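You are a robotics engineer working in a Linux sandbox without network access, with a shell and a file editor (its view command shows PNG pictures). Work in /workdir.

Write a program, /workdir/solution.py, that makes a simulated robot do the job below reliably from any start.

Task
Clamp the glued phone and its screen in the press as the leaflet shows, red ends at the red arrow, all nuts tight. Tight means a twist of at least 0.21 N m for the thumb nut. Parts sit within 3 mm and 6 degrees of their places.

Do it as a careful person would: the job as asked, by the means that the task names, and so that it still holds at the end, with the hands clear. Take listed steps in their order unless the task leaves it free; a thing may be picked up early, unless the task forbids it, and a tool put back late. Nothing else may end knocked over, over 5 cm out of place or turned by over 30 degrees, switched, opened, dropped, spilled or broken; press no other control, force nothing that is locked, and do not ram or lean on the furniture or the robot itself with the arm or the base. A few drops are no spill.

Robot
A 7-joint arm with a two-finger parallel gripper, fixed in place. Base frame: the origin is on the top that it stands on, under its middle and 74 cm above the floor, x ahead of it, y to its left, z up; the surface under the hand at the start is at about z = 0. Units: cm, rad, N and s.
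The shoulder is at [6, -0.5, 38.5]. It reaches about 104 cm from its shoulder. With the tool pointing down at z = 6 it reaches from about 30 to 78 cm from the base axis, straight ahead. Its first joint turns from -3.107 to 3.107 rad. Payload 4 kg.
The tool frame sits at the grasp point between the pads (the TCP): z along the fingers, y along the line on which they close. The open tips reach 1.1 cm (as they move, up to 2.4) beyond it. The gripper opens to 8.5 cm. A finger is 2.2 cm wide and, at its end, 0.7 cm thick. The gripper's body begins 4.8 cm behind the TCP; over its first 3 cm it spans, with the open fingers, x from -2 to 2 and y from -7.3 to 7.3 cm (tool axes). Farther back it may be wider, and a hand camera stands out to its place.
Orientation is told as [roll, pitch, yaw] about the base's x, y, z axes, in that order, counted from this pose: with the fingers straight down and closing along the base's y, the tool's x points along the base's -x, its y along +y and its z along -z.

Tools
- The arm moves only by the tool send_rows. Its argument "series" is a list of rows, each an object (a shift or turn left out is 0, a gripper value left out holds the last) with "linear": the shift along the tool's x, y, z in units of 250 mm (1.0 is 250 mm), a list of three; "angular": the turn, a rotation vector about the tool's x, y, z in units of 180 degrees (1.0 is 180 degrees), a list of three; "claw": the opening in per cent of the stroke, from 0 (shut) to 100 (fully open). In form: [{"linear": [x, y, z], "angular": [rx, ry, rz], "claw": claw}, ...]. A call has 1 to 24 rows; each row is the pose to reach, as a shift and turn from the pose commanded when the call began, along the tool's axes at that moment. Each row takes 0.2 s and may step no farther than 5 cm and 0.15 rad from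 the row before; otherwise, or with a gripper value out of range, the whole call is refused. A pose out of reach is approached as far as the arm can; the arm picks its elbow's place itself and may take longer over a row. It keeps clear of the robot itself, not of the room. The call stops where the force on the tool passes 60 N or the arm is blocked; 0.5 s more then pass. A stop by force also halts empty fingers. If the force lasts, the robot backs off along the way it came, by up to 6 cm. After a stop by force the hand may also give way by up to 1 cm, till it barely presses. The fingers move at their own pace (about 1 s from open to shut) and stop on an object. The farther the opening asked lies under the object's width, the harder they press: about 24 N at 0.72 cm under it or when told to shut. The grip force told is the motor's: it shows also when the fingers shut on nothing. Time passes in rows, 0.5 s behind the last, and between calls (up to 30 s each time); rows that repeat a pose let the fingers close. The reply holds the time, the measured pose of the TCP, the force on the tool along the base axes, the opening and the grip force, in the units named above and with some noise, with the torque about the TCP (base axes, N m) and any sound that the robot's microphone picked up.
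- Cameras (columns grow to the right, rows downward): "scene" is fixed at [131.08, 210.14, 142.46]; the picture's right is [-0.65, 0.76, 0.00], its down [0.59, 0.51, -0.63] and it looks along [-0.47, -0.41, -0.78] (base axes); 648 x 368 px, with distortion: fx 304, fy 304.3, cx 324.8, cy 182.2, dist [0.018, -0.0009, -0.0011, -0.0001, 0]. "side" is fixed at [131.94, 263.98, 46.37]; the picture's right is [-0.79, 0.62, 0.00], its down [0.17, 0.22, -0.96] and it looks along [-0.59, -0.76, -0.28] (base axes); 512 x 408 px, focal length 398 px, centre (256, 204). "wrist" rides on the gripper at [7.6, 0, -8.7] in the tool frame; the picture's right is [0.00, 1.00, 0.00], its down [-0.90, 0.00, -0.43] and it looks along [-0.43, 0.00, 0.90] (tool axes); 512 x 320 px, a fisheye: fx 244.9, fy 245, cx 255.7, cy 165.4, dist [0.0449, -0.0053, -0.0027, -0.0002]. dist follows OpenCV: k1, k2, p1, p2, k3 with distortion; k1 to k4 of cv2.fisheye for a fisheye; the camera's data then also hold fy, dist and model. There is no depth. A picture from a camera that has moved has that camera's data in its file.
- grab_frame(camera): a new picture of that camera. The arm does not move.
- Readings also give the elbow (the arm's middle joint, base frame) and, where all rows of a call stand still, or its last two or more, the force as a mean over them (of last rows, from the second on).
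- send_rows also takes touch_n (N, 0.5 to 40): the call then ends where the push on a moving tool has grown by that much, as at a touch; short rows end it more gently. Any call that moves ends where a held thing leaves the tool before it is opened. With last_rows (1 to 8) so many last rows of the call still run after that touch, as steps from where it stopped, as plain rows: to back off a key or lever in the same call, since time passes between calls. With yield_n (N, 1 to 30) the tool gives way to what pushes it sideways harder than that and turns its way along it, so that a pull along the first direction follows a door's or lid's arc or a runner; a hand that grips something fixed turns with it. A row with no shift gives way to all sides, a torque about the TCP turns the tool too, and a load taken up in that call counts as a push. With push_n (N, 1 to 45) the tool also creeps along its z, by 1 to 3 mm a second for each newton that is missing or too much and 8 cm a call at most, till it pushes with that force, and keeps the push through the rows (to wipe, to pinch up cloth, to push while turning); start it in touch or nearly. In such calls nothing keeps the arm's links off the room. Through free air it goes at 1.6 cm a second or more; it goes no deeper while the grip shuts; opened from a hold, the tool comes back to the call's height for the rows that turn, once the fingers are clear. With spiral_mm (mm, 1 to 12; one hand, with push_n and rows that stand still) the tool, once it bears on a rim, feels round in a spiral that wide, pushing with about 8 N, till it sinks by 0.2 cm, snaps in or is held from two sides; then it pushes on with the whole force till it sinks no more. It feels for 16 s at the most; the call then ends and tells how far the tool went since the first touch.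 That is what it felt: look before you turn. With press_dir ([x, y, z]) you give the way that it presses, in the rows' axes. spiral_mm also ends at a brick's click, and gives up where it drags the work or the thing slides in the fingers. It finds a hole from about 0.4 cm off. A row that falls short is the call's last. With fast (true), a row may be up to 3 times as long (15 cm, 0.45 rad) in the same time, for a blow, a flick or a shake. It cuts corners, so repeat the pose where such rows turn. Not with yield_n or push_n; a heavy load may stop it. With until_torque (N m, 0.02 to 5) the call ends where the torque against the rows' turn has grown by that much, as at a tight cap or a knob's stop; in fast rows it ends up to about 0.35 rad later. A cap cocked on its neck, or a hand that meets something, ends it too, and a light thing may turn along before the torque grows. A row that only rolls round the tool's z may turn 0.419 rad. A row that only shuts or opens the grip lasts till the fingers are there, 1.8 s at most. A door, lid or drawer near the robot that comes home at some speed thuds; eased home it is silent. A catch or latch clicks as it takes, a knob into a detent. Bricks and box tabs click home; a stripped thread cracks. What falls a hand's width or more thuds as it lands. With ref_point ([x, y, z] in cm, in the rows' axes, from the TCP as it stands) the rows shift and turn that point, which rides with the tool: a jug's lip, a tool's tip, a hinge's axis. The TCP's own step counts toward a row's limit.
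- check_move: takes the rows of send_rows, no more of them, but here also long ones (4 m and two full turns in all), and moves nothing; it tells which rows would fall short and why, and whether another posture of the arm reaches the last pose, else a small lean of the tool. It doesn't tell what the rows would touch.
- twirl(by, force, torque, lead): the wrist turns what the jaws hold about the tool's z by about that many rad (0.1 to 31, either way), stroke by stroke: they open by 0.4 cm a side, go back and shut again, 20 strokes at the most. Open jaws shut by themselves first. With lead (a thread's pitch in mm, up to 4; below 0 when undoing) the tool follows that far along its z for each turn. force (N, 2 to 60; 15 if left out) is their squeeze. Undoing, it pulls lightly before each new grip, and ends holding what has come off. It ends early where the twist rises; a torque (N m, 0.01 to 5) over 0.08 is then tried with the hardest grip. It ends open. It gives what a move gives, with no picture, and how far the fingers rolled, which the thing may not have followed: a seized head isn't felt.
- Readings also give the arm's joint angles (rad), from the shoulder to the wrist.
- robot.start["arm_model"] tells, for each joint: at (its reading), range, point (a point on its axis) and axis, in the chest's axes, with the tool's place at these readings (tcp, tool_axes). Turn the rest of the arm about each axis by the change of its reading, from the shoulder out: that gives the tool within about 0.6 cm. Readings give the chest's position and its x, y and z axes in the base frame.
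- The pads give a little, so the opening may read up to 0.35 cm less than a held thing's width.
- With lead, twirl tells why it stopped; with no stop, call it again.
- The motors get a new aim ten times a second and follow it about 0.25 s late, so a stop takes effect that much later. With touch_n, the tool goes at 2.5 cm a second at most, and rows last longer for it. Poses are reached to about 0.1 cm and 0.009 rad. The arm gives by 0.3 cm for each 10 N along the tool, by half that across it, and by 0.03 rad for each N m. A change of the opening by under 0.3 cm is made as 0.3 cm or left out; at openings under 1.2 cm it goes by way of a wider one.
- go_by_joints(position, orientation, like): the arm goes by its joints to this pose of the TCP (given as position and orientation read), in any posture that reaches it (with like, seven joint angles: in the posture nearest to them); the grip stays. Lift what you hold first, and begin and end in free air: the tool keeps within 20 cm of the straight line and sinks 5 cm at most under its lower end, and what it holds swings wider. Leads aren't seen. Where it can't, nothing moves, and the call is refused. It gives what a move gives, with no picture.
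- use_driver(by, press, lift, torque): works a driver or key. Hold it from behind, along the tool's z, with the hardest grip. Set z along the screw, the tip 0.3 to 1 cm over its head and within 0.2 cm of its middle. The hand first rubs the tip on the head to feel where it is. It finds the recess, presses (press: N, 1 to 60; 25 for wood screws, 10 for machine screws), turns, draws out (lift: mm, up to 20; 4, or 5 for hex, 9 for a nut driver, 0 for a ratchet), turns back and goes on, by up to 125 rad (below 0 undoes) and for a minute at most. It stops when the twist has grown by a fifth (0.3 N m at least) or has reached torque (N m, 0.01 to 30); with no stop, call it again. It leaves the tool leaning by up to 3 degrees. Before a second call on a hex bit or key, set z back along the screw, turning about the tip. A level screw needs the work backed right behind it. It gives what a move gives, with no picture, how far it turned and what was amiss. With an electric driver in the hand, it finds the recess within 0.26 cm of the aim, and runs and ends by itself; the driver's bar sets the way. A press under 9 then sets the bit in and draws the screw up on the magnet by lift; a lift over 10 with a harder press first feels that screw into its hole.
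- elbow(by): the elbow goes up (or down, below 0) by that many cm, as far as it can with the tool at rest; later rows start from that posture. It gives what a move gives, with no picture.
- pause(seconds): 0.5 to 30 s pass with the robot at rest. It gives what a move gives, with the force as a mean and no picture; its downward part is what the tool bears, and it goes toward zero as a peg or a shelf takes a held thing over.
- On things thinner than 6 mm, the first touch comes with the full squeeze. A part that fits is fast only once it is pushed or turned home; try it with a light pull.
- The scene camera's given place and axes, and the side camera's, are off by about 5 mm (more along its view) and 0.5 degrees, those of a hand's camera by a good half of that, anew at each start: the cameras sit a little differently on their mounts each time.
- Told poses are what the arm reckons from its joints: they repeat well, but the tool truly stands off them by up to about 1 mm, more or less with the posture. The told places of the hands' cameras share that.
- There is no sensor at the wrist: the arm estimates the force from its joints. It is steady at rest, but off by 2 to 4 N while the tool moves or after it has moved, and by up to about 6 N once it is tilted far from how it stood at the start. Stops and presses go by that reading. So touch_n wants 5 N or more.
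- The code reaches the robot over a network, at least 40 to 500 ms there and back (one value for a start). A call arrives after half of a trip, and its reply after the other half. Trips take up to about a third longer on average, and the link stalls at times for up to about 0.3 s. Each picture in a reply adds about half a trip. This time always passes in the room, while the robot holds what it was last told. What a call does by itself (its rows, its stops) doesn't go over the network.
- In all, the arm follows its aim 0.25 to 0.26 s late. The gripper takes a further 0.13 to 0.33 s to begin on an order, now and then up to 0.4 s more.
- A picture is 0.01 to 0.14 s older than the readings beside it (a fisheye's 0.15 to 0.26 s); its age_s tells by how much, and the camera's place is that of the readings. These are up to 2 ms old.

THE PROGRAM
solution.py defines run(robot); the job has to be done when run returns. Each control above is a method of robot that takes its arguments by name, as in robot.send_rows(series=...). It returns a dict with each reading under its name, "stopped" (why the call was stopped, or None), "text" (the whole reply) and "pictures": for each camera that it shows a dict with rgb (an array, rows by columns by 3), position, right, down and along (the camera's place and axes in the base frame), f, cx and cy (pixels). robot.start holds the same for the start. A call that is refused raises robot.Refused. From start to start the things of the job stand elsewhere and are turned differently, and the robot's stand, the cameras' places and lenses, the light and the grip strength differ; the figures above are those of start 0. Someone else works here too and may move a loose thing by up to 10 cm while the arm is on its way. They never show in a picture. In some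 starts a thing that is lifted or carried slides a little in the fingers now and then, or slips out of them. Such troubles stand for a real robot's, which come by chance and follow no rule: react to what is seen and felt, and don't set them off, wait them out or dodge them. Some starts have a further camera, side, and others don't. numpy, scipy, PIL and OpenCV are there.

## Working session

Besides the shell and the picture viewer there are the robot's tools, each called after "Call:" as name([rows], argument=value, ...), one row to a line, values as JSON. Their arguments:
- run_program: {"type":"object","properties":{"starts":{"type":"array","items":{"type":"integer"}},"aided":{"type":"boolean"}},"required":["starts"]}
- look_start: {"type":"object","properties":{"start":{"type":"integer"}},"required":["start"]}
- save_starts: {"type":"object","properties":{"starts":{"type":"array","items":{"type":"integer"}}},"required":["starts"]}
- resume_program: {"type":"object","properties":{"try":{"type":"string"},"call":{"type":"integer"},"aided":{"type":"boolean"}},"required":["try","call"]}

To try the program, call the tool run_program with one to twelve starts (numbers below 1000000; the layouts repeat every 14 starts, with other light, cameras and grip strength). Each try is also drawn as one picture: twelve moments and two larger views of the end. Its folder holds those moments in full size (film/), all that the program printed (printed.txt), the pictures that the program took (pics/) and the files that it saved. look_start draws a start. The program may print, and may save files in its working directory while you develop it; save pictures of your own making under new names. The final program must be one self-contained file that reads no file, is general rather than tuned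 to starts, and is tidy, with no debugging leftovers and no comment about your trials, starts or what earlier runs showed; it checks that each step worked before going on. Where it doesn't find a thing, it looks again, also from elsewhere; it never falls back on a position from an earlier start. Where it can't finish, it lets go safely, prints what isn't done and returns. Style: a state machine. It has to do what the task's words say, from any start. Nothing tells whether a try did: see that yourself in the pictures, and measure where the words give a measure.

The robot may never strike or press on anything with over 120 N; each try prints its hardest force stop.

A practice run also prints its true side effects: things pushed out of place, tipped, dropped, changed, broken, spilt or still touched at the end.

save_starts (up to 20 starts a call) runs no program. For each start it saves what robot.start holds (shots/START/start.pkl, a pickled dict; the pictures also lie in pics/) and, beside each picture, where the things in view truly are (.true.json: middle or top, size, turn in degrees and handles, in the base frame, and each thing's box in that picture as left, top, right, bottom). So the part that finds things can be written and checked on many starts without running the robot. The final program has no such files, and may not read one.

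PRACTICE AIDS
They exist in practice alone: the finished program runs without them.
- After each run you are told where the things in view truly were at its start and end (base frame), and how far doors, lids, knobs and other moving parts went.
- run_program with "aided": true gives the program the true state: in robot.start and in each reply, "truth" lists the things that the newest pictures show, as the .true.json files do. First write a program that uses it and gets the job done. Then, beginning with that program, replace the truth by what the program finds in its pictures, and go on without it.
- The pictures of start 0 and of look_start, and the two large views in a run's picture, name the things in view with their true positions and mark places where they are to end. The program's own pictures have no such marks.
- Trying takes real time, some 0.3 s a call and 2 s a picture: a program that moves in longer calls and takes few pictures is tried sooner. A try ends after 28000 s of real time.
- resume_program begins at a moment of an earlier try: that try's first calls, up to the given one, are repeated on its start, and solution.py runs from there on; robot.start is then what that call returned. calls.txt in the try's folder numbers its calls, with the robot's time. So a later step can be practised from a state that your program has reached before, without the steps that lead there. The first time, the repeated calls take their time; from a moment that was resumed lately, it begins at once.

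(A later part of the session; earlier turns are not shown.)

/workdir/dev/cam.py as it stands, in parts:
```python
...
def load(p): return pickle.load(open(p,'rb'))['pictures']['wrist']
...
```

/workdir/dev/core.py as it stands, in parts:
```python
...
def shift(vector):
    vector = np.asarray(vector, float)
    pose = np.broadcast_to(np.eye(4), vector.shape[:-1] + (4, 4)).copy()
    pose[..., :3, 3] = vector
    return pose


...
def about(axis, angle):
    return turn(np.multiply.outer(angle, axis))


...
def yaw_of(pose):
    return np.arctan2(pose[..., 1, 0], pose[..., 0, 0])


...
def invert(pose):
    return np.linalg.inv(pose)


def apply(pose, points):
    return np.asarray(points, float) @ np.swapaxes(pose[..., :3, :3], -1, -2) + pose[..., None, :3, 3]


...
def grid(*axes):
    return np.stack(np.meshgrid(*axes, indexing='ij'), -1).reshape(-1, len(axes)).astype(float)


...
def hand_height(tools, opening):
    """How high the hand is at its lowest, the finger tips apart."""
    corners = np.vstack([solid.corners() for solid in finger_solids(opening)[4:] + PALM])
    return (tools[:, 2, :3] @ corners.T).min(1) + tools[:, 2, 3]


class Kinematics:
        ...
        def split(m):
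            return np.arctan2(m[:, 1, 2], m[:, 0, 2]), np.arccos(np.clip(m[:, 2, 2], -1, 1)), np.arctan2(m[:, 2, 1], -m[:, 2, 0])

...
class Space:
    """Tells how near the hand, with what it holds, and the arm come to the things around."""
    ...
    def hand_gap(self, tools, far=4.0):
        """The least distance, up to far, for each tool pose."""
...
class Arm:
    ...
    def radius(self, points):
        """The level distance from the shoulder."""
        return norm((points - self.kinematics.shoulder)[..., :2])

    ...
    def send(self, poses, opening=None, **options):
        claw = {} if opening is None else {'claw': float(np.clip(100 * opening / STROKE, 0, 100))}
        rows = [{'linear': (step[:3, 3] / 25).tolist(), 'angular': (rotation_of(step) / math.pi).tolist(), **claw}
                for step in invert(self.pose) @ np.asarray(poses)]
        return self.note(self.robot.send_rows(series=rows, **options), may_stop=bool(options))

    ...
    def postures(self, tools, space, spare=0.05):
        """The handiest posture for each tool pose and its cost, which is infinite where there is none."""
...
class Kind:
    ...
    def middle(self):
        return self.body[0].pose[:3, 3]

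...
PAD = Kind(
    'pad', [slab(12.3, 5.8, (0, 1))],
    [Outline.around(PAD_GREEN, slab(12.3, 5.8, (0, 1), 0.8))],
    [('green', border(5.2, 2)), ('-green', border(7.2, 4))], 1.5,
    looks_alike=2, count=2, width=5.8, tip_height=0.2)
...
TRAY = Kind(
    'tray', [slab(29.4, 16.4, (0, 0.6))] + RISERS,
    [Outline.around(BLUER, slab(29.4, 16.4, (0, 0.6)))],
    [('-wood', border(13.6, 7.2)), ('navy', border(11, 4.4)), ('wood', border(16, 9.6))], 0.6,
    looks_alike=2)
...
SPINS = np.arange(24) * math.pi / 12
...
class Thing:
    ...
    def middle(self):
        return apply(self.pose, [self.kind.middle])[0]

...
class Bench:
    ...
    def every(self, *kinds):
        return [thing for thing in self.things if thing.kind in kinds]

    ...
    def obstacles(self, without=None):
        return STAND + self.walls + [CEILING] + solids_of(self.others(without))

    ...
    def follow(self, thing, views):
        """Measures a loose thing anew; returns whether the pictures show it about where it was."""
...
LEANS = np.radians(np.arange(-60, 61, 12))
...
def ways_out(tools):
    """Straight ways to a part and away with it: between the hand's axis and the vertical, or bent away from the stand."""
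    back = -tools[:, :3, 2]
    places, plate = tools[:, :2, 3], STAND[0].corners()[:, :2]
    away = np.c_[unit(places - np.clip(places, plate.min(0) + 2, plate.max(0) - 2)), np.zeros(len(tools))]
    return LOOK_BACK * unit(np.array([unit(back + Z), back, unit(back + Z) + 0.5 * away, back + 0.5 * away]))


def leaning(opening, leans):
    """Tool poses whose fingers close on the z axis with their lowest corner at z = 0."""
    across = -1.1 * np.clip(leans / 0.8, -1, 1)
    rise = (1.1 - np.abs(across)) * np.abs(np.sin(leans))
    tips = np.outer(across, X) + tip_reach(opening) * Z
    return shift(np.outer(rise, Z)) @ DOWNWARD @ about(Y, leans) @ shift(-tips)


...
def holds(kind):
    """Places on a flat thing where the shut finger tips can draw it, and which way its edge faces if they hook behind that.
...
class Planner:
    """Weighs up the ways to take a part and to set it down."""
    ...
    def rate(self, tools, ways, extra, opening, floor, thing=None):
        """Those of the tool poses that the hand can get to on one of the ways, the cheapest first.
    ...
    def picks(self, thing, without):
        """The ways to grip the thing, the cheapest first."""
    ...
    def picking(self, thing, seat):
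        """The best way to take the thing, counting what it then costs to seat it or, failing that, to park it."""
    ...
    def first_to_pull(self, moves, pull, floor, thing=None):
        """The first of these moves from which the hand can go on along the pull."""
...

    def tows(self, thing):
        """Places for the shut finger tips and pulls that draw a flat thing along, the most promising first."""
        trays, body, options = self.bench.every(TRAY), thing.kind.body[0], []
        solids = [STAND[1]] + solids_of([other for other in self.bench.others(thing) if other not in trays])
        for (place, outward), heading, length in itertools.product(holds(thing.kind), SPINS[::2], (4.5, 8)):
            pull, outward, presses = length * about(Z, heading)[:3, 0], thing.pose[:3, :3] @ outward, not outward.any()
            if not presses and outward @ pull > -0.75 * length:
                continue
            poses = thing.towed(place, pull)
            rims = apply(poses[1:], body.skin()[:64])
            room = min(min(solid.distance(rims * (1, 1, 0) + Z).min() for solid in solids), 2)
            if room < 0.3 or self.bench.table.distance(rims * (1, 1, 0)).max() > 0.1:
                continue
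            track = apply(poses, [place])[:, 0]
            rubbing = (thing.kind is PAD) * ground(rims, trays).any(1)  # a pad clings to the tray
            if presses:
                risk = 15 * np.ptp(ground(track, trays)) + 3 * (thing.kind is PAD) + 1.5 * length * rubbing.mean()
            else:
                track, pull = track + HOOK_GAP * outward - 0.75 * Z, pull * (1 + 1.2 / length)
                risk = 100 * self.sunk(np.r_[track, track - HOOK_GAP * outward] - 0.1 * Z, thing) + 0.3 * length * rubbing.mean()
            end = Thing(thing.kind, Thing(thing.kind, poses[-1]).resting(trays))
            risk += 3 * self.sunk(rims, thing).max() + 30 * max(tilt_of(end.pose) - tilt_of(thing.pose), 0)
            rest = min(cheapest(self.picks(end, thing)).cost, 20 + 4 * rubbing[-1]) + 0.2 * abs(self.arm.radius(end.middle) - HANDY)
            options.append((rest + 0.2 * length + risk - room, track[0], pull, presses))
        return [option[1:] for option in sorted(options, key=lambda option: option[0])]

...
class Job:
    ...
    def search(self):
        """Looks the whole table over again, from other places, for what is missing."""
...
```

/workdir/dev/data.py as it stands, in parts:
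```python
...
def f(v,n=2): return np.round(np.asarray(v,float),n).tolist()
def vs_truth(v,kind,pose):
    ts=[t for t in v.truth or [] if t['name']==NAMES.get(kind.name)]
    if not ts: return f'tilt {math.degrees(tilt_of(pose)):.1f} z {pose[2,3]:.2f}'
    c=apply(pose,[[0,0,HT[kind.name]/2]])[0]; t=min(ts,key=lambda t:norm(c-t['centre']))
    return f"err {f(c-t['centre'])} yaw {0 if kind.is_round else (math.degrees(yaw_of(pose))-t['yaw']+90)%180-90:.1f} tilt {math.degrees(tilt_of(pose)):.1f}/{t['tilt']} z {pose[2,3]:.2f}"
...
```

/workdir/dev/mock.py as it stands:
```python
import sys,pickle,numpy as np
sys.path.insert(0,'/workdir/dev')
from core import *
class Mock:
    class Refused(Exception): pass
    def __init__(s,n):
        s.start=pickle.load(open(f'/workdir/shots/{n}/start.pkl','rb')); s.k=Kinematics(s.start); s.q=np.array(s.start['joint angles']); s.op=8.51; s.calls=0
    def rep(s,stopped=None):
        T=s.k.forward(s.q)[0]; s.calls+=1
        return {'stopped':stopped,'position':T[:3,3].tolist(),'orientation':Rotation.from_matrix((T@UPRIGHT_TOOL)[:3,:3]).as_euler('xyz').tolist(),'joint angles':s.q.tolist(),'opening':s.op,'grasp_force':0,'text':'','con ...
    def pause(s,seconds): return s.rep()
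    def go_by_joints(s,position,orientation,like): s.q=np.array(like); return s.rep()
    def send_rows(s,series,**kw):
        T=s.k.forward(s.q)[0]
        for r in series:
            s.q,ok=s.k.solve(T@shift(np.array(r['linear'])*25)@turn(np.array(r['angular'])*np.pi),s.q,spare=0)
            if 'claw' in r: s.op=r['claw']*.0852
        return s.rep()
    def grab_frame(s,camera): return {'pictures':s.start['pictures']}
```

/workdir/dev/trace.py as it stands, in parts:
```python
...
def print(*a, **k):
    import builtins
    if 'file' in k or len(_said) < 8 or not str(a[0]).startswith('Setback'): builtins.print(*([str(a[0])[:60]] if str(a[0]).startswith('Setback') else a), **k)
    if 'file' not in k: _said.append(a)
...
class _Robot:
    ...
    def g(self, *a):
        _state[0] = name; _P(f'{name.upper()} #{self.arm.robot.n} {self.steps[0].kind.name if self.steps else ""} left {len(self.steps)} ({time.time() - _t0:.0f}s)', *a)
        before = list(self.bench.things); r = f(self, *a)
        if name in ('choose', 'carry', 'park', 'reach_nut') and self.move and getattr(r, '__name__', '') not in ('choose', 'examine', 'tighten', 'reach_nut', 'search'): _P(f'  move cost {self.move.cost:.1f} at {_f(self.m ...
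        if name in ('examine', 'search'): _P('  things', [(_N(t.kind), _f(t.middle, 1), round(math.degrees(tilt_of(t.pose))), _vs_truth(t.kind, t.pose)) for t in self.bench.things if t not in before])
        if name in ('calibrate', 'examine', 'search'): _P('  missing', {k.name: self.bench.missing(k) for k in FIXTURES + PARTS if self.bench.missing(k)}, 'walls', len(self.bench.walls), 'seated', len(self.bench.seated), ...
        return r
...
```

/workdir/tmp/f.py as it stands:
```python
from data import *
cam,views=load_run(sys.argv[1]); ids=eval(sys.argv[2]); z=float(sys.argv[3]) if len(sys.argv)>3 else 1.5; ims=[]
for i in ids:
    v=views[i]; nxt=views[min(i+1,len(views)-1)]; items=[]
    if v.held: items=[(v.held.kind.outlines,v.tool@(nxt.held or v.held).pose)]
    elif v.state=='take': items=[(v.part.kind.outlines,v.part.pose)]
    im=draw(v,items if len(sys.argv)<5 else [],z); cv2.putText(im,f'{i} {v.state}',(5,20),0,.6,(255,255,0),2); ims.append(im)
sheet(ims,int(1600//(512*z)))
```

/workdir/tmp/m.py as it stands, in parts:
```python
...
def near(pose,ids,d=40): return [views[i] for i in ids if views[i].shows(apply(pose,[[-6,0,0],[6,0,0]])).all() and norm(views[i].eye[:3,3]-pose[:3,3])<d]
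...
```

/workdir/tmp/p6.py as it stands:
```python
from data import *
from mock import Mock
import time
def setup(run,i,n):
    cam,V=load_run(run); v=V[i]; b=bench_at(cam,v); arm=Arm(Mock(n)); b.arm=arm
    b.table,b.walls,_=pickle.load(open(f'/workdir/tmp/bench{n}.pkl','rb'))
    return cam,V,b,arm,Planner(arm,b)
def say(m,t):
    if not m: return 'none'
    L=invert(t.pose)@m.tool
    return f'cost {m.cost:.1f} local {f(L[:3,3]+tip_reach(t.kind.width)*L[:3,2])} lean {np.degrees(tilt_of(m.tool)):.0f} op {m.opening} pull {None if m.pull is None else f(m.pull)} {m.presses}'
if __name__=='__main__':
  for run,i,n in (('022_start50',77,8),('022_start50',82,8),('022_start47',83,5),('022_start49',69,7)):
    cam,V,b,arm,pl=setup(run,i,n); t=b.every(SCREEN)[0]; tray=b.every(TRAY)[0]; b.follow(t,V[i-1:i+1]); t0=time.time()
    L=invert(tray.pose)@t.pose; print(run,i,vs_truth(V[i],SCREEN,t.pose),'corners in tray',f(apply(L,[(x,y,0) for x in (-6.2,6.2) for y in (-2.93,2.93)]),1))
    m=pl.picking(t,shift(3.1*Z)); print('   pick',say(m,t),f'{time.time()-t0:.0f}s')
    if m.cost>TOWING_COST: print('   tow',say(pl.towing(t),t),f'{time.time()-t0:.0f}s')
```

```bash
cd /workdir && L=$(grep -n "^CHOOSE.* pad left 10" runs/029_start95/log.txt | head -1 | cut -d: -f1); sed -n "$L,$((L+70))p" runs/029_start95/log.txt | grep -v "fit base" | sed -e 's/; the commanded.*//' -e 's/send_rows//' -e 's/the force on the tool changed by as much as was asked/TOUCH/' -e 's/, /,/g' | cut -c1-170
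```

```text
CHOOSE #325 pad left 10 (704s)
  move cost 2.5 at [49.0,15.3,5.2] lean 38 q [0.9,1.3,1.3,2.4,-2.1,1.6,2.3] 
EXAMINE #325 pad left 10 (704s)
  things []
  missing {} walls 2 seated 9 
CHOOSE #337 pad left 10 (723s)
  move cost 2.9 at [94.8,20.7,2.8] lean 48 q [0.2,1.3,0.3,1.0,-1.4,0.5,1.5] pull [0.0,9.2,0.0]
DRAG #337 pad left 10 (779s)
  #338  {'claw': 0} t 689 [49.46,16.71,15.96] F [-0.0,0.0,-1.0] g 36.6 op 0.0 
  fit pad v82x1 s=1.00 d=[-0.04,-0.1,0.05] r=[-0.1,-0.2,0.2] z=0.66 err [-0.0,-0.0,-0.05] yaw 0.5 tilt 6.5/6
  fit pad v82x1 s=1.00 d=[-0.01,-0.02,-0.0] r=[-0.0,0.0,-0.3] z=0.71 err [-0.03,-0.03,0.01] yaw 0.2 tilt 6.2/6
  fit pad v82x1 s=1.00 d=[0.01,0.01,-0.05] r=[-1.2,1.6,0.4] z=0.67 err [-0.01,-0.01,-0.04] yaw 0.4 tilt 6.4/6
  fit pad v82x1 s=1.00 d=[-0.01,-0.01,-0.0] r=[-0.0,0.0,-0.3] z=0.71 err [-0.03,-0.03,0.01] yaw 0.2 tilt 6.2/6
  #344  {'touch_n': 10} t 702 [94.29,20.4,3.74] F [0.0,1.0,-1.0] g 36.4 op 0.0 
  #345  {'touch_n': 10} t 703 [94.64,20.55,2.71] F [-0.0,1.0,-2.0] g 36.7 op 0.0 
  #346  {'claw': 0} t 704 [94.66,20.53,2.74] F [0.0,1.0,-2.0] g 35.7 op 0.0 
  #347  {'touch_n': 10} t 709 [94.65,29.71,2.83] F [-1.0,0.0,0.0] g 36.0 op 0.0 
  #348  {'claw': 0} t 710 [94.68,29.67,2.87] F [-1.0,0.0,0.0] g 36.5 op 0.0 
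  #349   t 711 [94.68,29.74,3.73] F [-0.0,2.0,-0.0] g 36.4 op 0.0 
  #350   t 714 [90.86,27.59,12.84] F [-0.0,3.0,-1.0] g 36.2 op 0.0 
CHOOSE #350 pad left 10 (803s)
  move cost 2.9 at [94.8,20.7,2.8] lean 48 q [0.2,1.3,0.3,1.0,-1.4,0.5,1.5] pull [0.0,9.2,0.0]
EXAMINE #350 pad left 10 (803s)
  things [('pad',[97.9,34.3,1.3],18,'err [-0.05,-0.02,0.01] yaw 0.0 tilt 17.9/18')]
  missing {} walls 2 seated 9 
CHOOSE #361 pad left 10 (817s)
  move cost 5.0 at [91.8,40.6,3.2] lean 60 q [0.3,1.4,-0.7,1.0,2.4,0.6,-1.9] pull [4.6,-8.0,0.0]
DRAG #361 pad left 10 (852s)
  #362  {'claw': 0} t 754 [88.28,32.65,13.84] F [1.0,1.0,0.0] g 35.8 op 0.0 
  fit pad v86x1 s=1.00 d=[0.01,-0.05,-0.04] r=[0.3,0.1,0.1] z=0.79 err [-0.04,-0.08,-0.04] yaw 0.1 tilt 17.8/18
  fit pad v86x1 s=0.98 d=[0.03,-0.03,-0.0] r=[-0.0,0.0,0.1] z=0.80 err [-0.03,-0.12,-0.02] yaw 0.1 tilt 15.4/18
  fit pad v86x1 s=1.00 d=[-0.03,0.04,-0.02] r=[-1.6,1.9,-0.0] z=0.78 err [-0.05,-0.07,-0.04] yaw 0.1 tilt 17.8/18
  fit pad v86x1 s=0.98 d=[0.03,-0.04,-0.0] r=[-0.0,0.0,0.1] z=0.80 err [-0.03,-0.12,-0.02] yaw 0.1 tilt 15.4/18
  #370  {'touch_n': 10} t 771 [91.2,40.27,4.16] F [0.0,1.0,-0.0] g 36.3 op 0.0 
  #371  {'touch_n': 10} t 773 [91.87,40.38,3.22] F [-0.0,1.0,-0.0] g 36.2 op 0.0 
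  #372  {'claw': 0} t 774 [91.85,40.38,3.18] F [-0.0,1.0,0.0] g 36.0 op 0.0 
  #373  {'touch_n': 10} t 778 [96.37,32.36,3.23] F [-0.0,3.0,-2.0] g 36.5 op 0.0 
  #374  {'claw': 0} t 779 [96.39,32.42,3.24] F [-1.0,3.0,-2.0] g 35.7 op 0.0 
  #375   t 780 [96.39,32.4,4.28] F [-0.0,2.0,-1.0] g 36.0 op 0.0 
  #376   t 783 [91.03,31.12,12.7] F [-0.0,2.0,-2.0] g 36.3 op 0.0 
CHOOSE #376 pad left 10 (878s)
  move cost 5.0 at [91.8,40.6,3.2] lean 60 q [0.3,1.4,-0.7,1.0,2.4,0.6,-1.9] pull [4.6,-8.0,0.0]
EXAMINE #376 pad left 10 (878s)
  things [('pad',[103.3,28.7,0.6],3,'err [-0.09,0.03,-0.21] yaw 0.2 tilt 2.9/3')]
  missing {} walls 2 seated 9 
CHOOSE #388 pad left 10 (890s)
AFTER_SETBACK #388 pad left 10 (924s) there is no way to take the pad
RECOVER #388 pad left 10 (924s)
CHOOSE #388 pad left 10 (924s)
EXAMINE #388 pad left 10 (924s)
AFTER_SETBACK #388 pad left 10 (924s) no place to look from is in reach
RECOVER #388 pad left 10 (924s)
SEARCH #388 pad left 10 (924s)
  things []
  missing {} walls 2 seated 9 
CHOOSE #423 pad left 10 (986s)
AFTER_SETBACK #423 pad left 10 (1023s) there is no way to take the pad
RECOVER #423 pad left 10 (1023s)
CHOOSE #423 pad left 10 (1023s)
EXAMINE #423 pad left 10 (1023s)
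AFTER_SETBACK #423 pad left 10 (1023s) no place to look from is in reach
RECOVER #423 pad left 10 (1023s)
SEARCH #423 pad left 10 (1023s)
  things []
  missing {} walls 2 seated 9 
CHOOSE #456 pad left 10 (1093s)
AFTER_SETBACK #456 pad left 10 (1129s) there is no way to take the pad
GIVE_UP #456 pad left 10 (1129s)
RECOVER #456 pad left 10 (1129s)
```

```bash
cd /workdir && ./py tmp/f.py 029_start95 "[82,83,86]" 1; cat > tmp/q29.py <<'EOF'
import sys; sys.path.insert(0,'tmp')
from p6 import *
cam,V,b,arm,pl=setup('029_start95',82,11); t=max(b.every(PAD),key=lambda t:t.middle[0]); tray=b.every(TRAY)[0]
for k in range(2):
    print(f(t.pose[:3,3]),np.degrees(yaw_of(t.pose)),f(t.pose[:3,2],3),vs_truth(V[82],PAD,t.pose),'tray',f(tray.middle),np.degrees(yaw_of(tray.pose)))
    print('corners in tray',f(apply(invert(tray.pose)@t.pose,[(x,y,0) for x in (-6.15,6.15) for y in (-2.9,2.9)]),1))
    for m in pl.picks(t,t)[:4]: print('  ',say(m,t))
    print('pick',say(pl.picking(t,shift(3.35*Z)),t))
    if k==0: b.follow(t,V[82:83])
EOF
./py tmp/q29.py; grep -l "" runs/*_start{11,25,53,67,81}/log.txt 2>/dev/null | while read l; do echo $l; grep -A1 -E "^CHOOSE.* pad left 10" $l | grep move | cut -c1-120; done
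```

```text
[95.19, 27.83, 0.6] 142.25076330888493 [0.096, -0.068, 0.993] err [0.04, 0.09, -0.1] yaw 0.3 tilt 6.7/6 z 0.60 tray [81.36, 31.99, 0.28] -145.51889169881454
corners in tray [[-13.7, 16.2, -0.1], [-8.1, 18.0, -0.1], [-9.9, 4.6, 1.3], [-4.4, 6.3, 1.4]]
pick none
[95.14, 27.72, 0.71] 142.20629868965872 [0.062, -0.088, 0.994] err [-0.03, -0.03, 0.01] yaw 0.2 tilt 6.2/6 z 0.71 tray [81.36, 31.99, 0.28] -145.51889169881454
corners in tray [[-13.6, 16.3, 0.2], [-8.0, 18.0, 0.0], [-9.8, 4.6, 1.5], [-4.3, 6.4, 1.3]]
pick none
runs/019_start25/log.txt
  move cost 2.4 at [90.7, 30.6, 4.5] lean 36 q [0.4, 1.2, 0.0, 0.7, 0.1, 0.5, -0.2] pull [-2.3, -3.9, 0.0]
  move cost 2.4 at [90.7, 30.6, 4.5] lean 36 q [0.4, 1.2, 0.0, 0.7, 0.1, 0.5, -0.2] pull [-2.3, -3.9, 0.0]
  move cost 1.2 at [88.9, 26.8, 4.5] lean 36 q [0.4, 1.2, 0.0, 0.9, 0.4, 0.6, -0.7] pull [-3.9, -2.2, 0.0]
  move cost 1.2 at [88.9, 26.8, 4.5] lean 36 q [0.4, 1.2, 0.0, 0.9, 0.4, 0.6, -0.7] pull [-3.9, -2.2, 0.0]
  move cost 1.2 at [89.0, 21.4, 4.0] lean 36 q [0.1, 1.2, -0.0, 0.8, -0.6, 0.7, 1.1] pull [-8.0, 0.0, 0.0]
  move cost 1.2 at [89.0, 21.4, 4.0] lean 36 q [0.1, 1.2, -0.0, 0.8, -0.6, 0.7, 1.1] pull [-8.0, 0.0, 0.0]
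  move cost 2.4 at [81.9, 21.9, 3.1] lean 28 q [0.5, 1.4, -0.0, 0.4, 0.5, 1.3, 1.7] 
  move cost 1.1 at [49.7, 15.9, 5.9] lean 35 q [0.5, 1.1, -0.0, 1.1, 0.2, 1.5, 0.2] 
runs/020_start25/log.txt
runs/021_start25/log.txt
runs/023_start53/log.txt
  move cost 2.4 at [49.2, 15.3, 5.2] lean 36 q [0.9, 1.3, 1.3, 2.4, -2.1, 1.6, 2.3] 
  move cost 7.1 at [97.1, 30.8, 3.0] lean 60 q [0.5, 1.4, 0.6, 1.0, -2.2, 0.6, 1.9] pull [-8.0, -4.6, 0.0]
  move cost 7.1 at [97.1, 30.8, 3.0] lean 60 q [0.5, 1.4, 0.6, 1.0, -2.2, 0.6, 1.9] pull [-8.0, -4.6, 0.0]
  move cost 4.4 at [91.5, 23.4, 2.6] lean 34 q [0.3, 1.2, 0.0, 0.8, 0.2, 0.6, -0.4] 
  move cost 1.9 at [49.8, 15.9, 5.8] lean 36 q [0.9, 1.4, 1.2, 1.1, -0.8, 1.8, -2.3] 
runs/024_start67/log.txt
  move cost 2.4 at [49.2, 15.3, 5.2] lean 37 q [0.9, 1.3, 1.3, 2.4, -2.1, 1.6, 2.3] 
  move cost 7.7 at [96.8, 31.2, 3.3] lean 60 q [0.0, 1.6, -1.1, 1.0, 2.5, 0.6, -1.5] pull [-8.0, -4.6, 0.0]
  move cost 7.7 at [96.8, 31.2, 3.3] lean 60 q [0.0, 1.6, -1.1, 1.0, 2.5, 0.6, -1.5] pull [-8.0, -4.6, 0.0]
  move cost 4.2 at [91.4, 23.6, 2.5] lean 34 q [0.2, 1.3, -0.4, 0.7, 0.8, 0.7, 2.3] 
  move cost 1.2 at [49.8, 15.9, 5.9] lean 36 q [0.5, 1.1, -0.0, 1.1, 0.2, 1.6, 0.2] 
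runs/025_start67/log.txt
runs/026_start67/log.txt
runs/028_start81/log.txt
```

View /workdir/tmp/a.png

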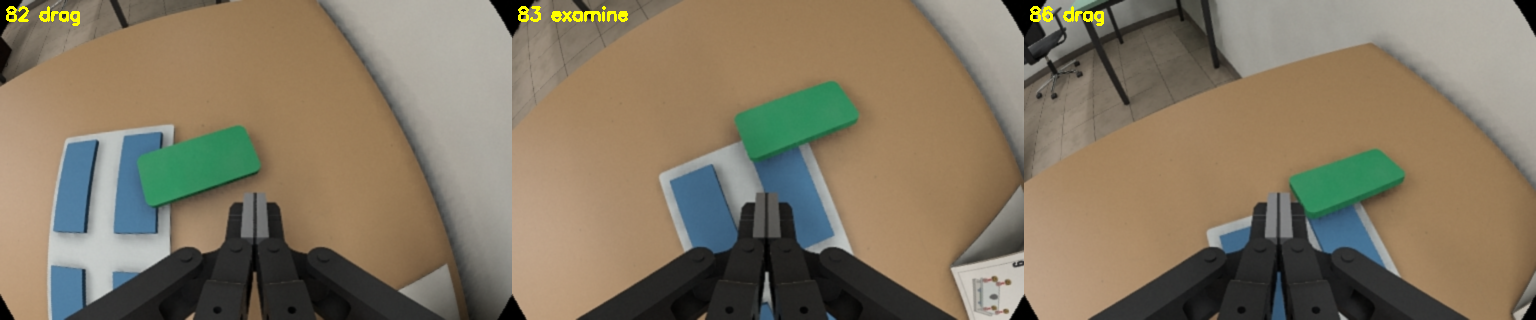

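```bash
cd /workdir && cat dev/mock.py | head -30; cat > tmp/q29.py <<'EOF'
import sys; sys.path.insert(0,'tmp')
from p6 import *
import core,inspect,textwrap
src=textwrap.dedent(inspect.getsource(Planner.tows)).replace("options.append((rest + 0.2 * length + risk - room, track[0], pull, presses))","options.append((rest + 0.2 * length + risk - room, track[0], pull, presses, rest, risk, self.arm.radius(end.middle)))").replace("[option[1:] for","[option for")
exec(src.replace('def tows','def tows2'),core.__dict__)
cam,V,b,arm,pl=setup('029_start95',82,11); t=max(b.every(PAD),key=lambda t:t.middle[0]); tray=b.every(TRAY)[0]
print('r',arm.radius(t.middle))
spin, lean = grid(SPINS, LEANS).T
for tot,place,pull,pr,rest,risk,r in core.tows2(pl,t)[:30]:
    tools, floor = shift(place) @ about(Z, spin) @ leaning(0, lean), min(t.underside, place[2] - 0.2)
    moves = pl.rate(tools, ways_out(tools), 3 * lean ** 2, 0, floor, t if pr else None)
    print(f'{tot:.1f} rest {rest:.1f} risk {risk:.1f} r_end {r:.1f}',f(place,1),f'r {arm.radius(place):.1f}',f(pull,1),pr,len(moves),bool(pl.first_to_pull(moves,pull,floor,t)))
EOF
./py tmp/q29.py
```

```text
import sys,pickle,numpy as np
sys.path.insert(0,'/workdir/dev')
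from core import *
class Mock:
    class Refused(Exception): pass
    def __init__(s,n):
        s.start=pickle.load(open(f'/workdir/shots/{n}/start.pkl','rb')); s.k=Kinematics(s.start); s.q=np.array(s.start['joint angles']); s.op=8.51; s.calls=0
    def rep(s,stopped=None):
        T=s.k.forward(s.q)[0]; s.calls+=1
        return {'stopped':stopped,'position':T[:3,3].tolist(),'orientation':Rotation.from_matrix((T@UPRIGHT_TOOL)[:3,:3]).as_euler('xyz').tolist(),'joint angles':s.q.tolist(),'opening':s.op,'grasp_force':0,'text':'','contact_force':[0,0,0]}
    def pause(s,seconds): return s.rep()
    def go_by_joints(s,position,orientation,like): s.q=np.array(like); return s.rep()
    def send_rows(s,series,**kw):
        T=s.k.forward(s.q)[0]
        for r in series:
            s.q,ok=s.k.solve(T@shift(np.array(r['linear'])*25)@turn(np.array(r['angular'])*np.pi),s.q,spare=0)
            if 'claw' in r: s.op=r['claw']*.0852
        return s.rep()
    def grab_frame(s,camera): return {'pictures':s.start['pictures']}
r 93.46066797884211
11.7 rest 9.3 risk 2.8 r_end 86.7 [98.3, 31.6, 0.8] r 97.6 [-8.0, -4.6, 0.0] False 0 False
12.6 rest 11.9 risk 1.7 r_end 92.5 [94.8, 34.3, 1.3] r 95.2 [-2.9, -4.9, 0.0] False 0 False
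13.0 rest 12.4 risk 1.8 r_end 91.7 [94.8, 34.3, 1.3] r 95.2 [-4.9, -2.8, 0.0] False 0 False
13.3 rest 12.1 risk 1.6 r_end 93.5 [94.8, 34.3, 1.3] r 95.2 [-0.0, -9.2, 0.0] False 0 False
13.7 rest 11.9 risk 2.2 r_end 91.6 [94.8, 34.3, 1.3] r 95.2 [-4.6, -8.0, 0.0] False 0 False
14.2 rest 10.6 risk 4.0 r_end 89.7 [94.8, 34.3, 1.3] r 95.2 [-8.0, -4.6, 0.0] False 0 False
14.5 rest 13.9 risk 1.7 r_end 89.5 [98.3, 31.6, 0.8] r 97.6 [-4.9, -2.8, 0.0] False 0 False
15.6 rest 15.0 risk 1.7 r_end 95.1 [95.7, 21.2, 0.4] r 92.2 [4.9, 2.8, 0.0] False 26 False
15.7 rest 14.4 risk 2.4 r_end 94.4 [95.7, 21.2, 0.4] r 92.2 [2.9, 4.9, 0.0] False 26 False
16.3 rest 13.9 risk 2.8 r_end 97.1 [95.7, 21.2, 0.4] r 92.2 [8.0, 4.6, 0.0] False 26 False
17.7 rest 13.9 risk 4.2 r_end 93.6 [95.7, 21.2, 0.4] r 92.2 [0.0, 9.2, 0.0] False 26 True
18.9 rest 13.2 risk 6.1 r_end 95.3 [95.7, 21.2, 0.4] r 92.2 [4.6, 8.0, 0.0] False 26 False
23.7 rest 14.5 risk 10.3 r_end 95.2 [98.7, 25.1, 1.1] r 96.1 [2.3, 3.9, 0.0] True 4 False
24.3 rest 13.0 risk 12.4 r_end 93.4 [98.7, 25.1, 1.1] r 96.1 [0.0, 4.5, 0.0] True 4 True
28.7 rest 10.9 risk 18.9 r_end 91.6 [91.8, 30.4, 2.1] r 91.1 [-2.3, -3.9, 0.0] True 64 True
29.5 rest 29.1 risk 1.6 r_end 93.3 [94.8, 34.3, 1.3] r 95.2 [-0.0, -5.7, 0.0] False 0 False
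29.9 rest 12.1 risk 18.9 r_end 93.5 [91.8, 30.4, 2.1] r 91.1 [-0.0, -4.5, 0.0] True 64 True
29.9 rest 29.6 risk 1.4 r_end 96.1 [88.9, 32.7, 1.8] r 89.1 [4.9, -2.9, 0.0] False 97 False
30.0 rest 29.5 risk 1.6 r_end 95.6 [88.9, 32.7, 1.8] r 89.1 [2.9, -4.9, 0.0] False 97 True
30.4 rest 28.6 risk 2.2 r_end 90.8 [98.3, 31.6, 0.8] r 97.6 [-0.0, -9.2, 0.0] False 0 False
30.5 rest 12.1 risk 19.5 r_end 90.4 [91.8, 30.4, 2.1] r 91.1 [-3.9, -2.2, 0.0] True 64 True
30.9 rest 30.0 risk 1.3 r_end 98.1 [88.9, 32.7, 1.8] r 89.1 [8.0, -4.6, 0.0] False 97 False
30.9 rest 11.7 risk 19.6 r_end 93.0 [91.8, 30.4, 2.1] r 91.1 [-0.0, -8.0, 0.0] True 64 True
31.0 rest 15.2 risk 16.2 r_end 97.4 [98.7, 25.1, 1.1] r 96.1 [4.0, 6.9, 0.0] True 4 False
31.1 rest 29.3 risk 2.2 r_end 94.3 [101.7, 29.0, 0.3] r 100.0 [-0.0, -9.2, 0.0] False 0 False
31.1 rest 29.9 risk 1.6 r_end 97.3 [88.9, 32.7, 1.8] r 89.1 [4.6, -8.0, 0.0] False 97 True
31.1 rest 11.3 risk 20.2 r_end 94.0 [98.7, 25.1, 1.1] r 96.1 [0.0, 8.0, 0.0] True 4 True
31.3 rest 29.8 risk 1.9 r_end 96.9 [88.9, 32.7, 1.8] r 89.1 [9.2, 0.0, 0.0] False 97 False
32.3 rest 14.6 risk 18.1 r_end 96.9 [91.8, 30.4, 2.1] r 91.1 [4.0, -6.9, 0.0] True 64 False
32.8 rest 12.3 risk 21.6 r_end 90.1 [91.8, 30.4, 2.1] r 91.1 [-4.5, 0.0, 0.0] True 64 True
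```

```bash
cd /workdir && cat > tmp/q30.py <<'EOF'
import sys,glob,pickle,re,numpy as np
# every drag of a pad: truth of pad and tray before/after
for p in sorted(glob.glob('/workdir/runs/0[12]*_start*/views.pkl')):
    run=p.split('/')[3]
    if int(run[:3])<19: continue
    log=open(p.replace('views.pkl','log.txt')).read()
    if not re.search(r'^DRAG.* pad ',log,re.M): continue
    L=pickle.load(open(p,'rb'))['views']
    drags=re.findall(r'move cost [^\n]* at (\[[^\]]*\]) lean (\d+)[^\n]*pull (\[[^\]]*\])\nDRAG[^\n]* pad[^\n]*\n((?:  [^\n]*\n)*)',log)
    ids=[i for i,e in enumerate(L) if e['state']=='drag' and e['part'][0]=='pad']
    for i,(at,lean,pull,body) in zip(ids,drags):
        e=L[i]; c=e['part'][1][:3,3]
        def get(j,name,near):
            for k in j:
                ts=[t for t in L[k]['truth'] or [] if t['name']==name and np.hypot(*(np.array(t['centre'][:2])-near[:2]))<14]
                if ts: t=min(ts,key=lambda t:np.hypot(*(np.array(t['centre'][:2])-near[:2]))); return t
        tray=[p for k,p in e['things'] if k=='tray'][0][:3,3]; nx=range(i+1,min(i+6,len(L)))
        a,b=get([i],'silicone pad',c),get(nx,'silicone pad',c); ta,tb=get(range(i,0,-1),'stacking board',tray),get(nx,'stacking board',tray)
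        s=lambda t: t and f"{t['centre'][:2]} {t['yaw']:.0f}/{t['tilt']}"
        print(run,'press' if 'push_n' in body else 'hook',at,pull,'|',s(a),'->',s(b),'| tray',ta and tb and np.round(np.array(tb['centre'][:2])-ta['centre'][:2],1))
EOF
python3 tmp/q30.py
```

```text
019_start25 press [90.7, 30.6, 4.5] [-2.3, -3.9, 0.0] | [95.3, 27.7] 142/6 -> [93.3, 23.9] 141/6 | tray [-1.9 -3.5]
019_start25 press [88.9, 26.8, 4.5] [-3.9, -2.2, 0.0] | [93.3, 23.9] 141/6 -> [89.6, 21.9] 141/6 | tray [-3.6 -2. ]
019_start25 press [89.0, 21.4, 4.0] [-8.0, 0.0, 0.0] | [89.6, 21.9] 141/6 -> [82.1, 21.8] 134/8 | tray [-2.8  0.2]
020_start23 press [60.4, -6.8, 2.9] [-4.5, 0.0, 0.0] | [63.0, -2.9] -127/0 -> [58.6, -2.9] -127/0 | tray None
020_start23 press [82.6, 35.4, 3.9] [-6.9, -4.0, 0.0] | [81.9, 40.0] 104/8 -> [78.7, 38.8] 122/9 | tray [0.  0.1]
020_start23 press [80.7, 34.9, 3.7] [-4.5, 0.0, 0.0] | [78.7, 38.8] 122/9 -> [75.2, 39.2] 116/9 | tray [-2.5  0.4]
021_start15 hook [76.1, 55.0, 4.5] [-0.0, -9.2, 0.0] | [77.2, 49.1] -36/8 -> [77.2, 46.0] -32/6 | tray [ 0.  -0.1]
021_start15 hook [79.4, 49.6, 3.6] [-4.9, -2.8, 0.0] | [77.2, 46.0] -32/6 -> [75.2, 43.6] -13/3 | tray [-0.1  0. ]
021_start23 hook [85.9, 41.0, 3.5] [-8.0, -4.6, 0.0] | [81.9, 40.0] 104/8 -> [75.1, 36.4] 108/8 | tray [-1.2 -0.3]
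021_start23 hook [79.4, 37.8, 3.5] [-4.9, -2.8, 0.0] | [75.1, 36.4] 108/8 -> [71.2, 34.9] 106/7 | tray [-3.3 -0.6]
021_start25 hook [96.6, 31.0, 2.9] [-4.9, -2.8, 0.0] | [95.3, 27.7] 142/6 -> [92.1, 24.7] 163/6 | tray [-0.1  0. ]
022_start51 hook [86.0, 41.2, 3.5] [-8.0, -4.6, 0.0] | [81.9, 40.0] 104/8 -> [74.9, 36.4] 105/8 | tray [-0.9 -0.1]
022_start51 hook [79.3, 37.6, 3.4] [-4.9, -2.8, 0.0] | [74.9, 36.4] 105/8 -> [71.1, 34.0] 108/8 | tray [-1.3 -0.7]
022_start51 hook [74.2, 39.6, 4.0] [-2.9, -4.9, 0.0] | [71.1, 34.0] 108/8 -> [68.9, 31.5] 120/7 | tray [-0.2 -0.1]
023_start42 hook [81.6, 20.2, 2.8] [-8.0, -4.6, 0.0] | [77.2, 18.4] -71/0 -> [69.8, 15.4] -76/0 | tray [0. 0.]
023_start43 hook [76.2, 55.0, 4.5] [-2.9, -4.9, 0.0] | [77.2, 49.1] -36/8 -> [77.0, 46.7] -8/7 | tray [ 0.  -0.2]
023_start51 hook [87.0, 36.7, 2.9] [-5.7, 0.0, 0.0] | [81.9, 40.0] 104/8 -> [79.6, 41.6] 70/0 | tray [-0.1  0.1]
023_start53 hook [97.1, 30.8, 3.0] [-8.0, -4.6, 0.0] | [95.3, 27.7] 142/6 -> [91.8, 23.4] -177/3 | tray [-0.1  0. ]
024_start56 hook [71.2, 21.1, 3.0] [2.9, 4.9, 0.0] | [77.2, 18.4] -71/0 -> [78.0, 18.7] -80/0 | tray [0. 0.]
024_start56 hook [82.6, 19.6, 2.8] [-4.9, 2.8, 0.0] | [78.0, 18.7] -80/0 -> [75.0, 18.7] -71/0 | tray [0. 0.]
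024_start57 hook [76.1, 55.2, 4.2] [-2.9, -4.9, 0.0] | [77.2, 49.1] -36/8 -> [77.0, 46.6] -9/7 | tray [-0.1 -0.1]
024_start65 hook [86.0, 41.0, 3.6] [-8.0, -4.6, 0.0] | [81.9, 40.0] 104/8 -> [75.0, 36.5] 103/8 | tray [-0.9 -0.2]
024_start65 hook [79.4, 37.6, 3.6] [-4.9, -2.8, 0.0] | [75.0, 36.5] 103/8 -> [71.1, 34.5] 101/8 | tray [-0.6 -0.2]
024_start67 hook [96.8, 31.2, 3.3] [-8.0, -4.6, 0.0] | [95.2, 27.8] 142/6 -> [91.8, 23.7] 178/3 | tray [-0.2  0. ]
027_start70 hook [81.7, 20.1, 2.9] [-8.0, -4.6, 0.0] | [77.2, 18.4] -71/0 -> [76.3, 18.0] -72/0 | tray [0. 0.]
027_start71 hook [75.9, 55.3, 4.4] [-2.9, -4.9, 0.0] | [77.2, 49.1] -36/8 -> [77.0, 46.5] -10/7 | tray [-0.2 -0.4]
027_start79 hook [86.0, 41.1, 3.5] [-8.0, -4.6, 0.0] | [81.9, 40.0] 104/8 -> [74.8, 36.3] 105/8 | tray [-1.2 -0.3]
027_start79 hook [79.1, 37.6, 3.2] [-4.9, -2.8, 0.0] | [74.8, 36.3] 105/8 -> [70.8, 34.0] 108/8 | tray [-0.9 -0.3]
027_start79 hook [73.7, 39.7, 4.1] [-2.9, -4.9, 0.0] | [70.8, 34.0] 108/8 -> [68.8, 31.2] 116/7 | tray [-0.2 -0.1]
029_start93 hook [84.9, 45.0, 4.5] [-8.0, -4.6, 0.0] | [81.9, 40.0] 104/8 -> [82.9, 30.7] 99/0 | tray [0. 0.]
029_start93 hook [87.2, 31.3, 2.8] [-8.0, -4.6, 0.0] | [82.9, 30.7] 99/0 -> [77.2, 30.3] 68/0 | tray [0. 0.]
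029_start95 hook [94.8, 20.7, 2.8] [0.0, 9.2, 0.0] | [95.2, 27.7] 142/6 -> [98.0, 34.3] 126/18 | tray [0.  0.3]
029_start95 hook [91.8, 40.6, 3.2] [4.6, -8.0, 0.0] | [98.0, 34.3] 126/18 -> [103.4, 28.7] 133/3 | tray [ 0.8 -1.1]
```

```bash
cd /workdir && cat > tmp/q31.py <<'EOF'
import sys; sys.path.insert(0,'tmp')
from p6 import *
cam,V,b,arm,pl=setup('029_start95',82,11); t=max(b.every(PAD),key=lambda t:t.middle[0]); tray=b.every(TRAY)[0]
spin, lean = grid(SPINS, LEANS).T
for rep in range(2):
  for place,outward in holds(PAD):
    if not outward.any(): continue
    o=t.pose[:3,:3]@outward
    if o[0]+o[1]<0.5: continue
    for gap in (1.6,2,2.5,3):
        p=apply(t.pose,[place])[0]+gap*o-.75*Z
        tools, floor = shift(p) @ about(Z, spin) @ leaning(0, lean), min(t.underside, p[2] - 0.2)
        space=Space(arm.kinematics,[s for s in b.obstacles() if s.top>floor+.3],0)
        ok=(hand_height(tools,0)>floor+1.2); j,c=arm.postures(tools,space,.02); g=space.hand_gap(tools,2.)
        fine=ok&np.isfinite(c)
        print(f(p,1),f'r {arm.radius(p):.1f} gap {gap} reach {np.isfinite(c).sum()} +height {fine.sum()} best gap {g[fine].max(initial=-9):.2f} leans',sorted(set(np.degrees(abs(lean[fine])).round())),'moves',len(pl.rate(tools, ways_out(tools), 3 * lean ** 2, 0, floor)))
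  b.follow(t,V[82:83]); print()
EOF
./py tmp/q31.py | sed 's/np.float64//g'
```

```text
[101.5, 28.6, 0.3] r 99.7 gap 1.6 reach 0 +height 0 best gap -9.00 leans [] moves 0
[101.7, 29.0, 0.3] r 100.0 gap 2 reach 0 +height 0 best gap -9.00 leans [] moves 0
[102.0, 29.4, 0.3] r 100.4 gap 2.5 reach 0 +height 0 best gap -9.00 leans [] moves 0
[102.4, 29.8, 0.3] r 100.8 gap 3 reach 0 +height 0 best gap -9.00 leans [] moves 0
[98.0, 31.3, 0.8] r 97.2 gap 1.6 reach 4 +height 2 best gap 0.13 leans [(60.0)] moves 0
[98.3, 31.6, 0.8] r 97.6 gap 2 reach 4 +height 2 best gap 0.14 leans [(60.0)] moves 0
[98.6, 32.0, 0.8] r 98.0 gap 2.5 reach 4 +height 2 best gap 0.18 leans [(60.0)] moves 0
[98.9, 32.4, 0.8] r 98.4 gap 3 reach 4 +height 2 best gap 0.30 leans [(60.0)] moves 4
[94.6, 34.0, 1.3] r 94.9 gap 1.6 reach 12 +height 6 best gap 0.16 leans [(48.0), (60.0)] moves 0
[94.8, 34.3, 1.3] r 95.2 gap 2 reach 12 +height 6 best gap 0.15 leans [(48.0), (60.0)] moves 0
[95.1, 34.7, 1.3] r 95.6 gap 2.5 reach 12 +height 6 best gap 0.15 leans [(48.0), (60.0)] moves 0
[95.4, 35.1, 1.3] r 96.1 gap 3 reach 6 +height 3 best gap 0.15 leans [(60.0)] moves 0

[101.4, 28.5, 0.6] r 99.6 gap 1.6 reach 0 +height 0 best gap -9.00 leans [] moves 0
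[101.7, 28.8, 0.7] r 99.9 gap 2 reach 0 +height 0 best gap -9.00 leans [] moves 0
[102.0, 29.2, 0.7] r 100.3 gap 2.5 reach 0 +height 0 best gap -9.00 leans [] moves 0
[102.3, 29.6, 0.7] r 100.7 gap 3 reach 0 +height 0 best gap -9.00 leans [] moves 0
[98.0, 31.2, 1.1] r 97.1 gap 1.6 reach 4 +height 2 best gap 0.20 leans [(60.0)] moves 0
[98.2, 31.5, 1.1] r 97.4 gap 2 reach 4 +height 2 best gap 0.28 leans [(60.0)] moves 4
[98.5, 31.9, 1.1] r 97.9 gap 2.5 reach 4 +height 2 best gap 0.32 leans [(60.0)] moves 4
[98.8, 32.3, 1.1] r 98.3 gap 3 reach 4 +height 2 best gap 0.46 leans [(60.0)] moves 5
[94.5, 33.9, 1.6] r 94.8 gap 1.6 reach 12 +height 6 best gap 0.37 leans [(48.0), (60.0)] moves 8
[94.8, 34.2, 1.6] r 95.1 gap 2 reach 12 +height 6 best gap 0.38 leans [(48.0), (60.0)] moves 21
[95.1, 34.6, 1.6] r 95.5 gap 2.5 reach 12 +height 6 best gap 0.40 leans [(48.0), (60.0)] moves 21
[95.4, 35.0, 1.6] r 96.0 gap 3 reach 12 +height 6 best gap 0.42 leans [(48.0), (60.0)] moves 23
```

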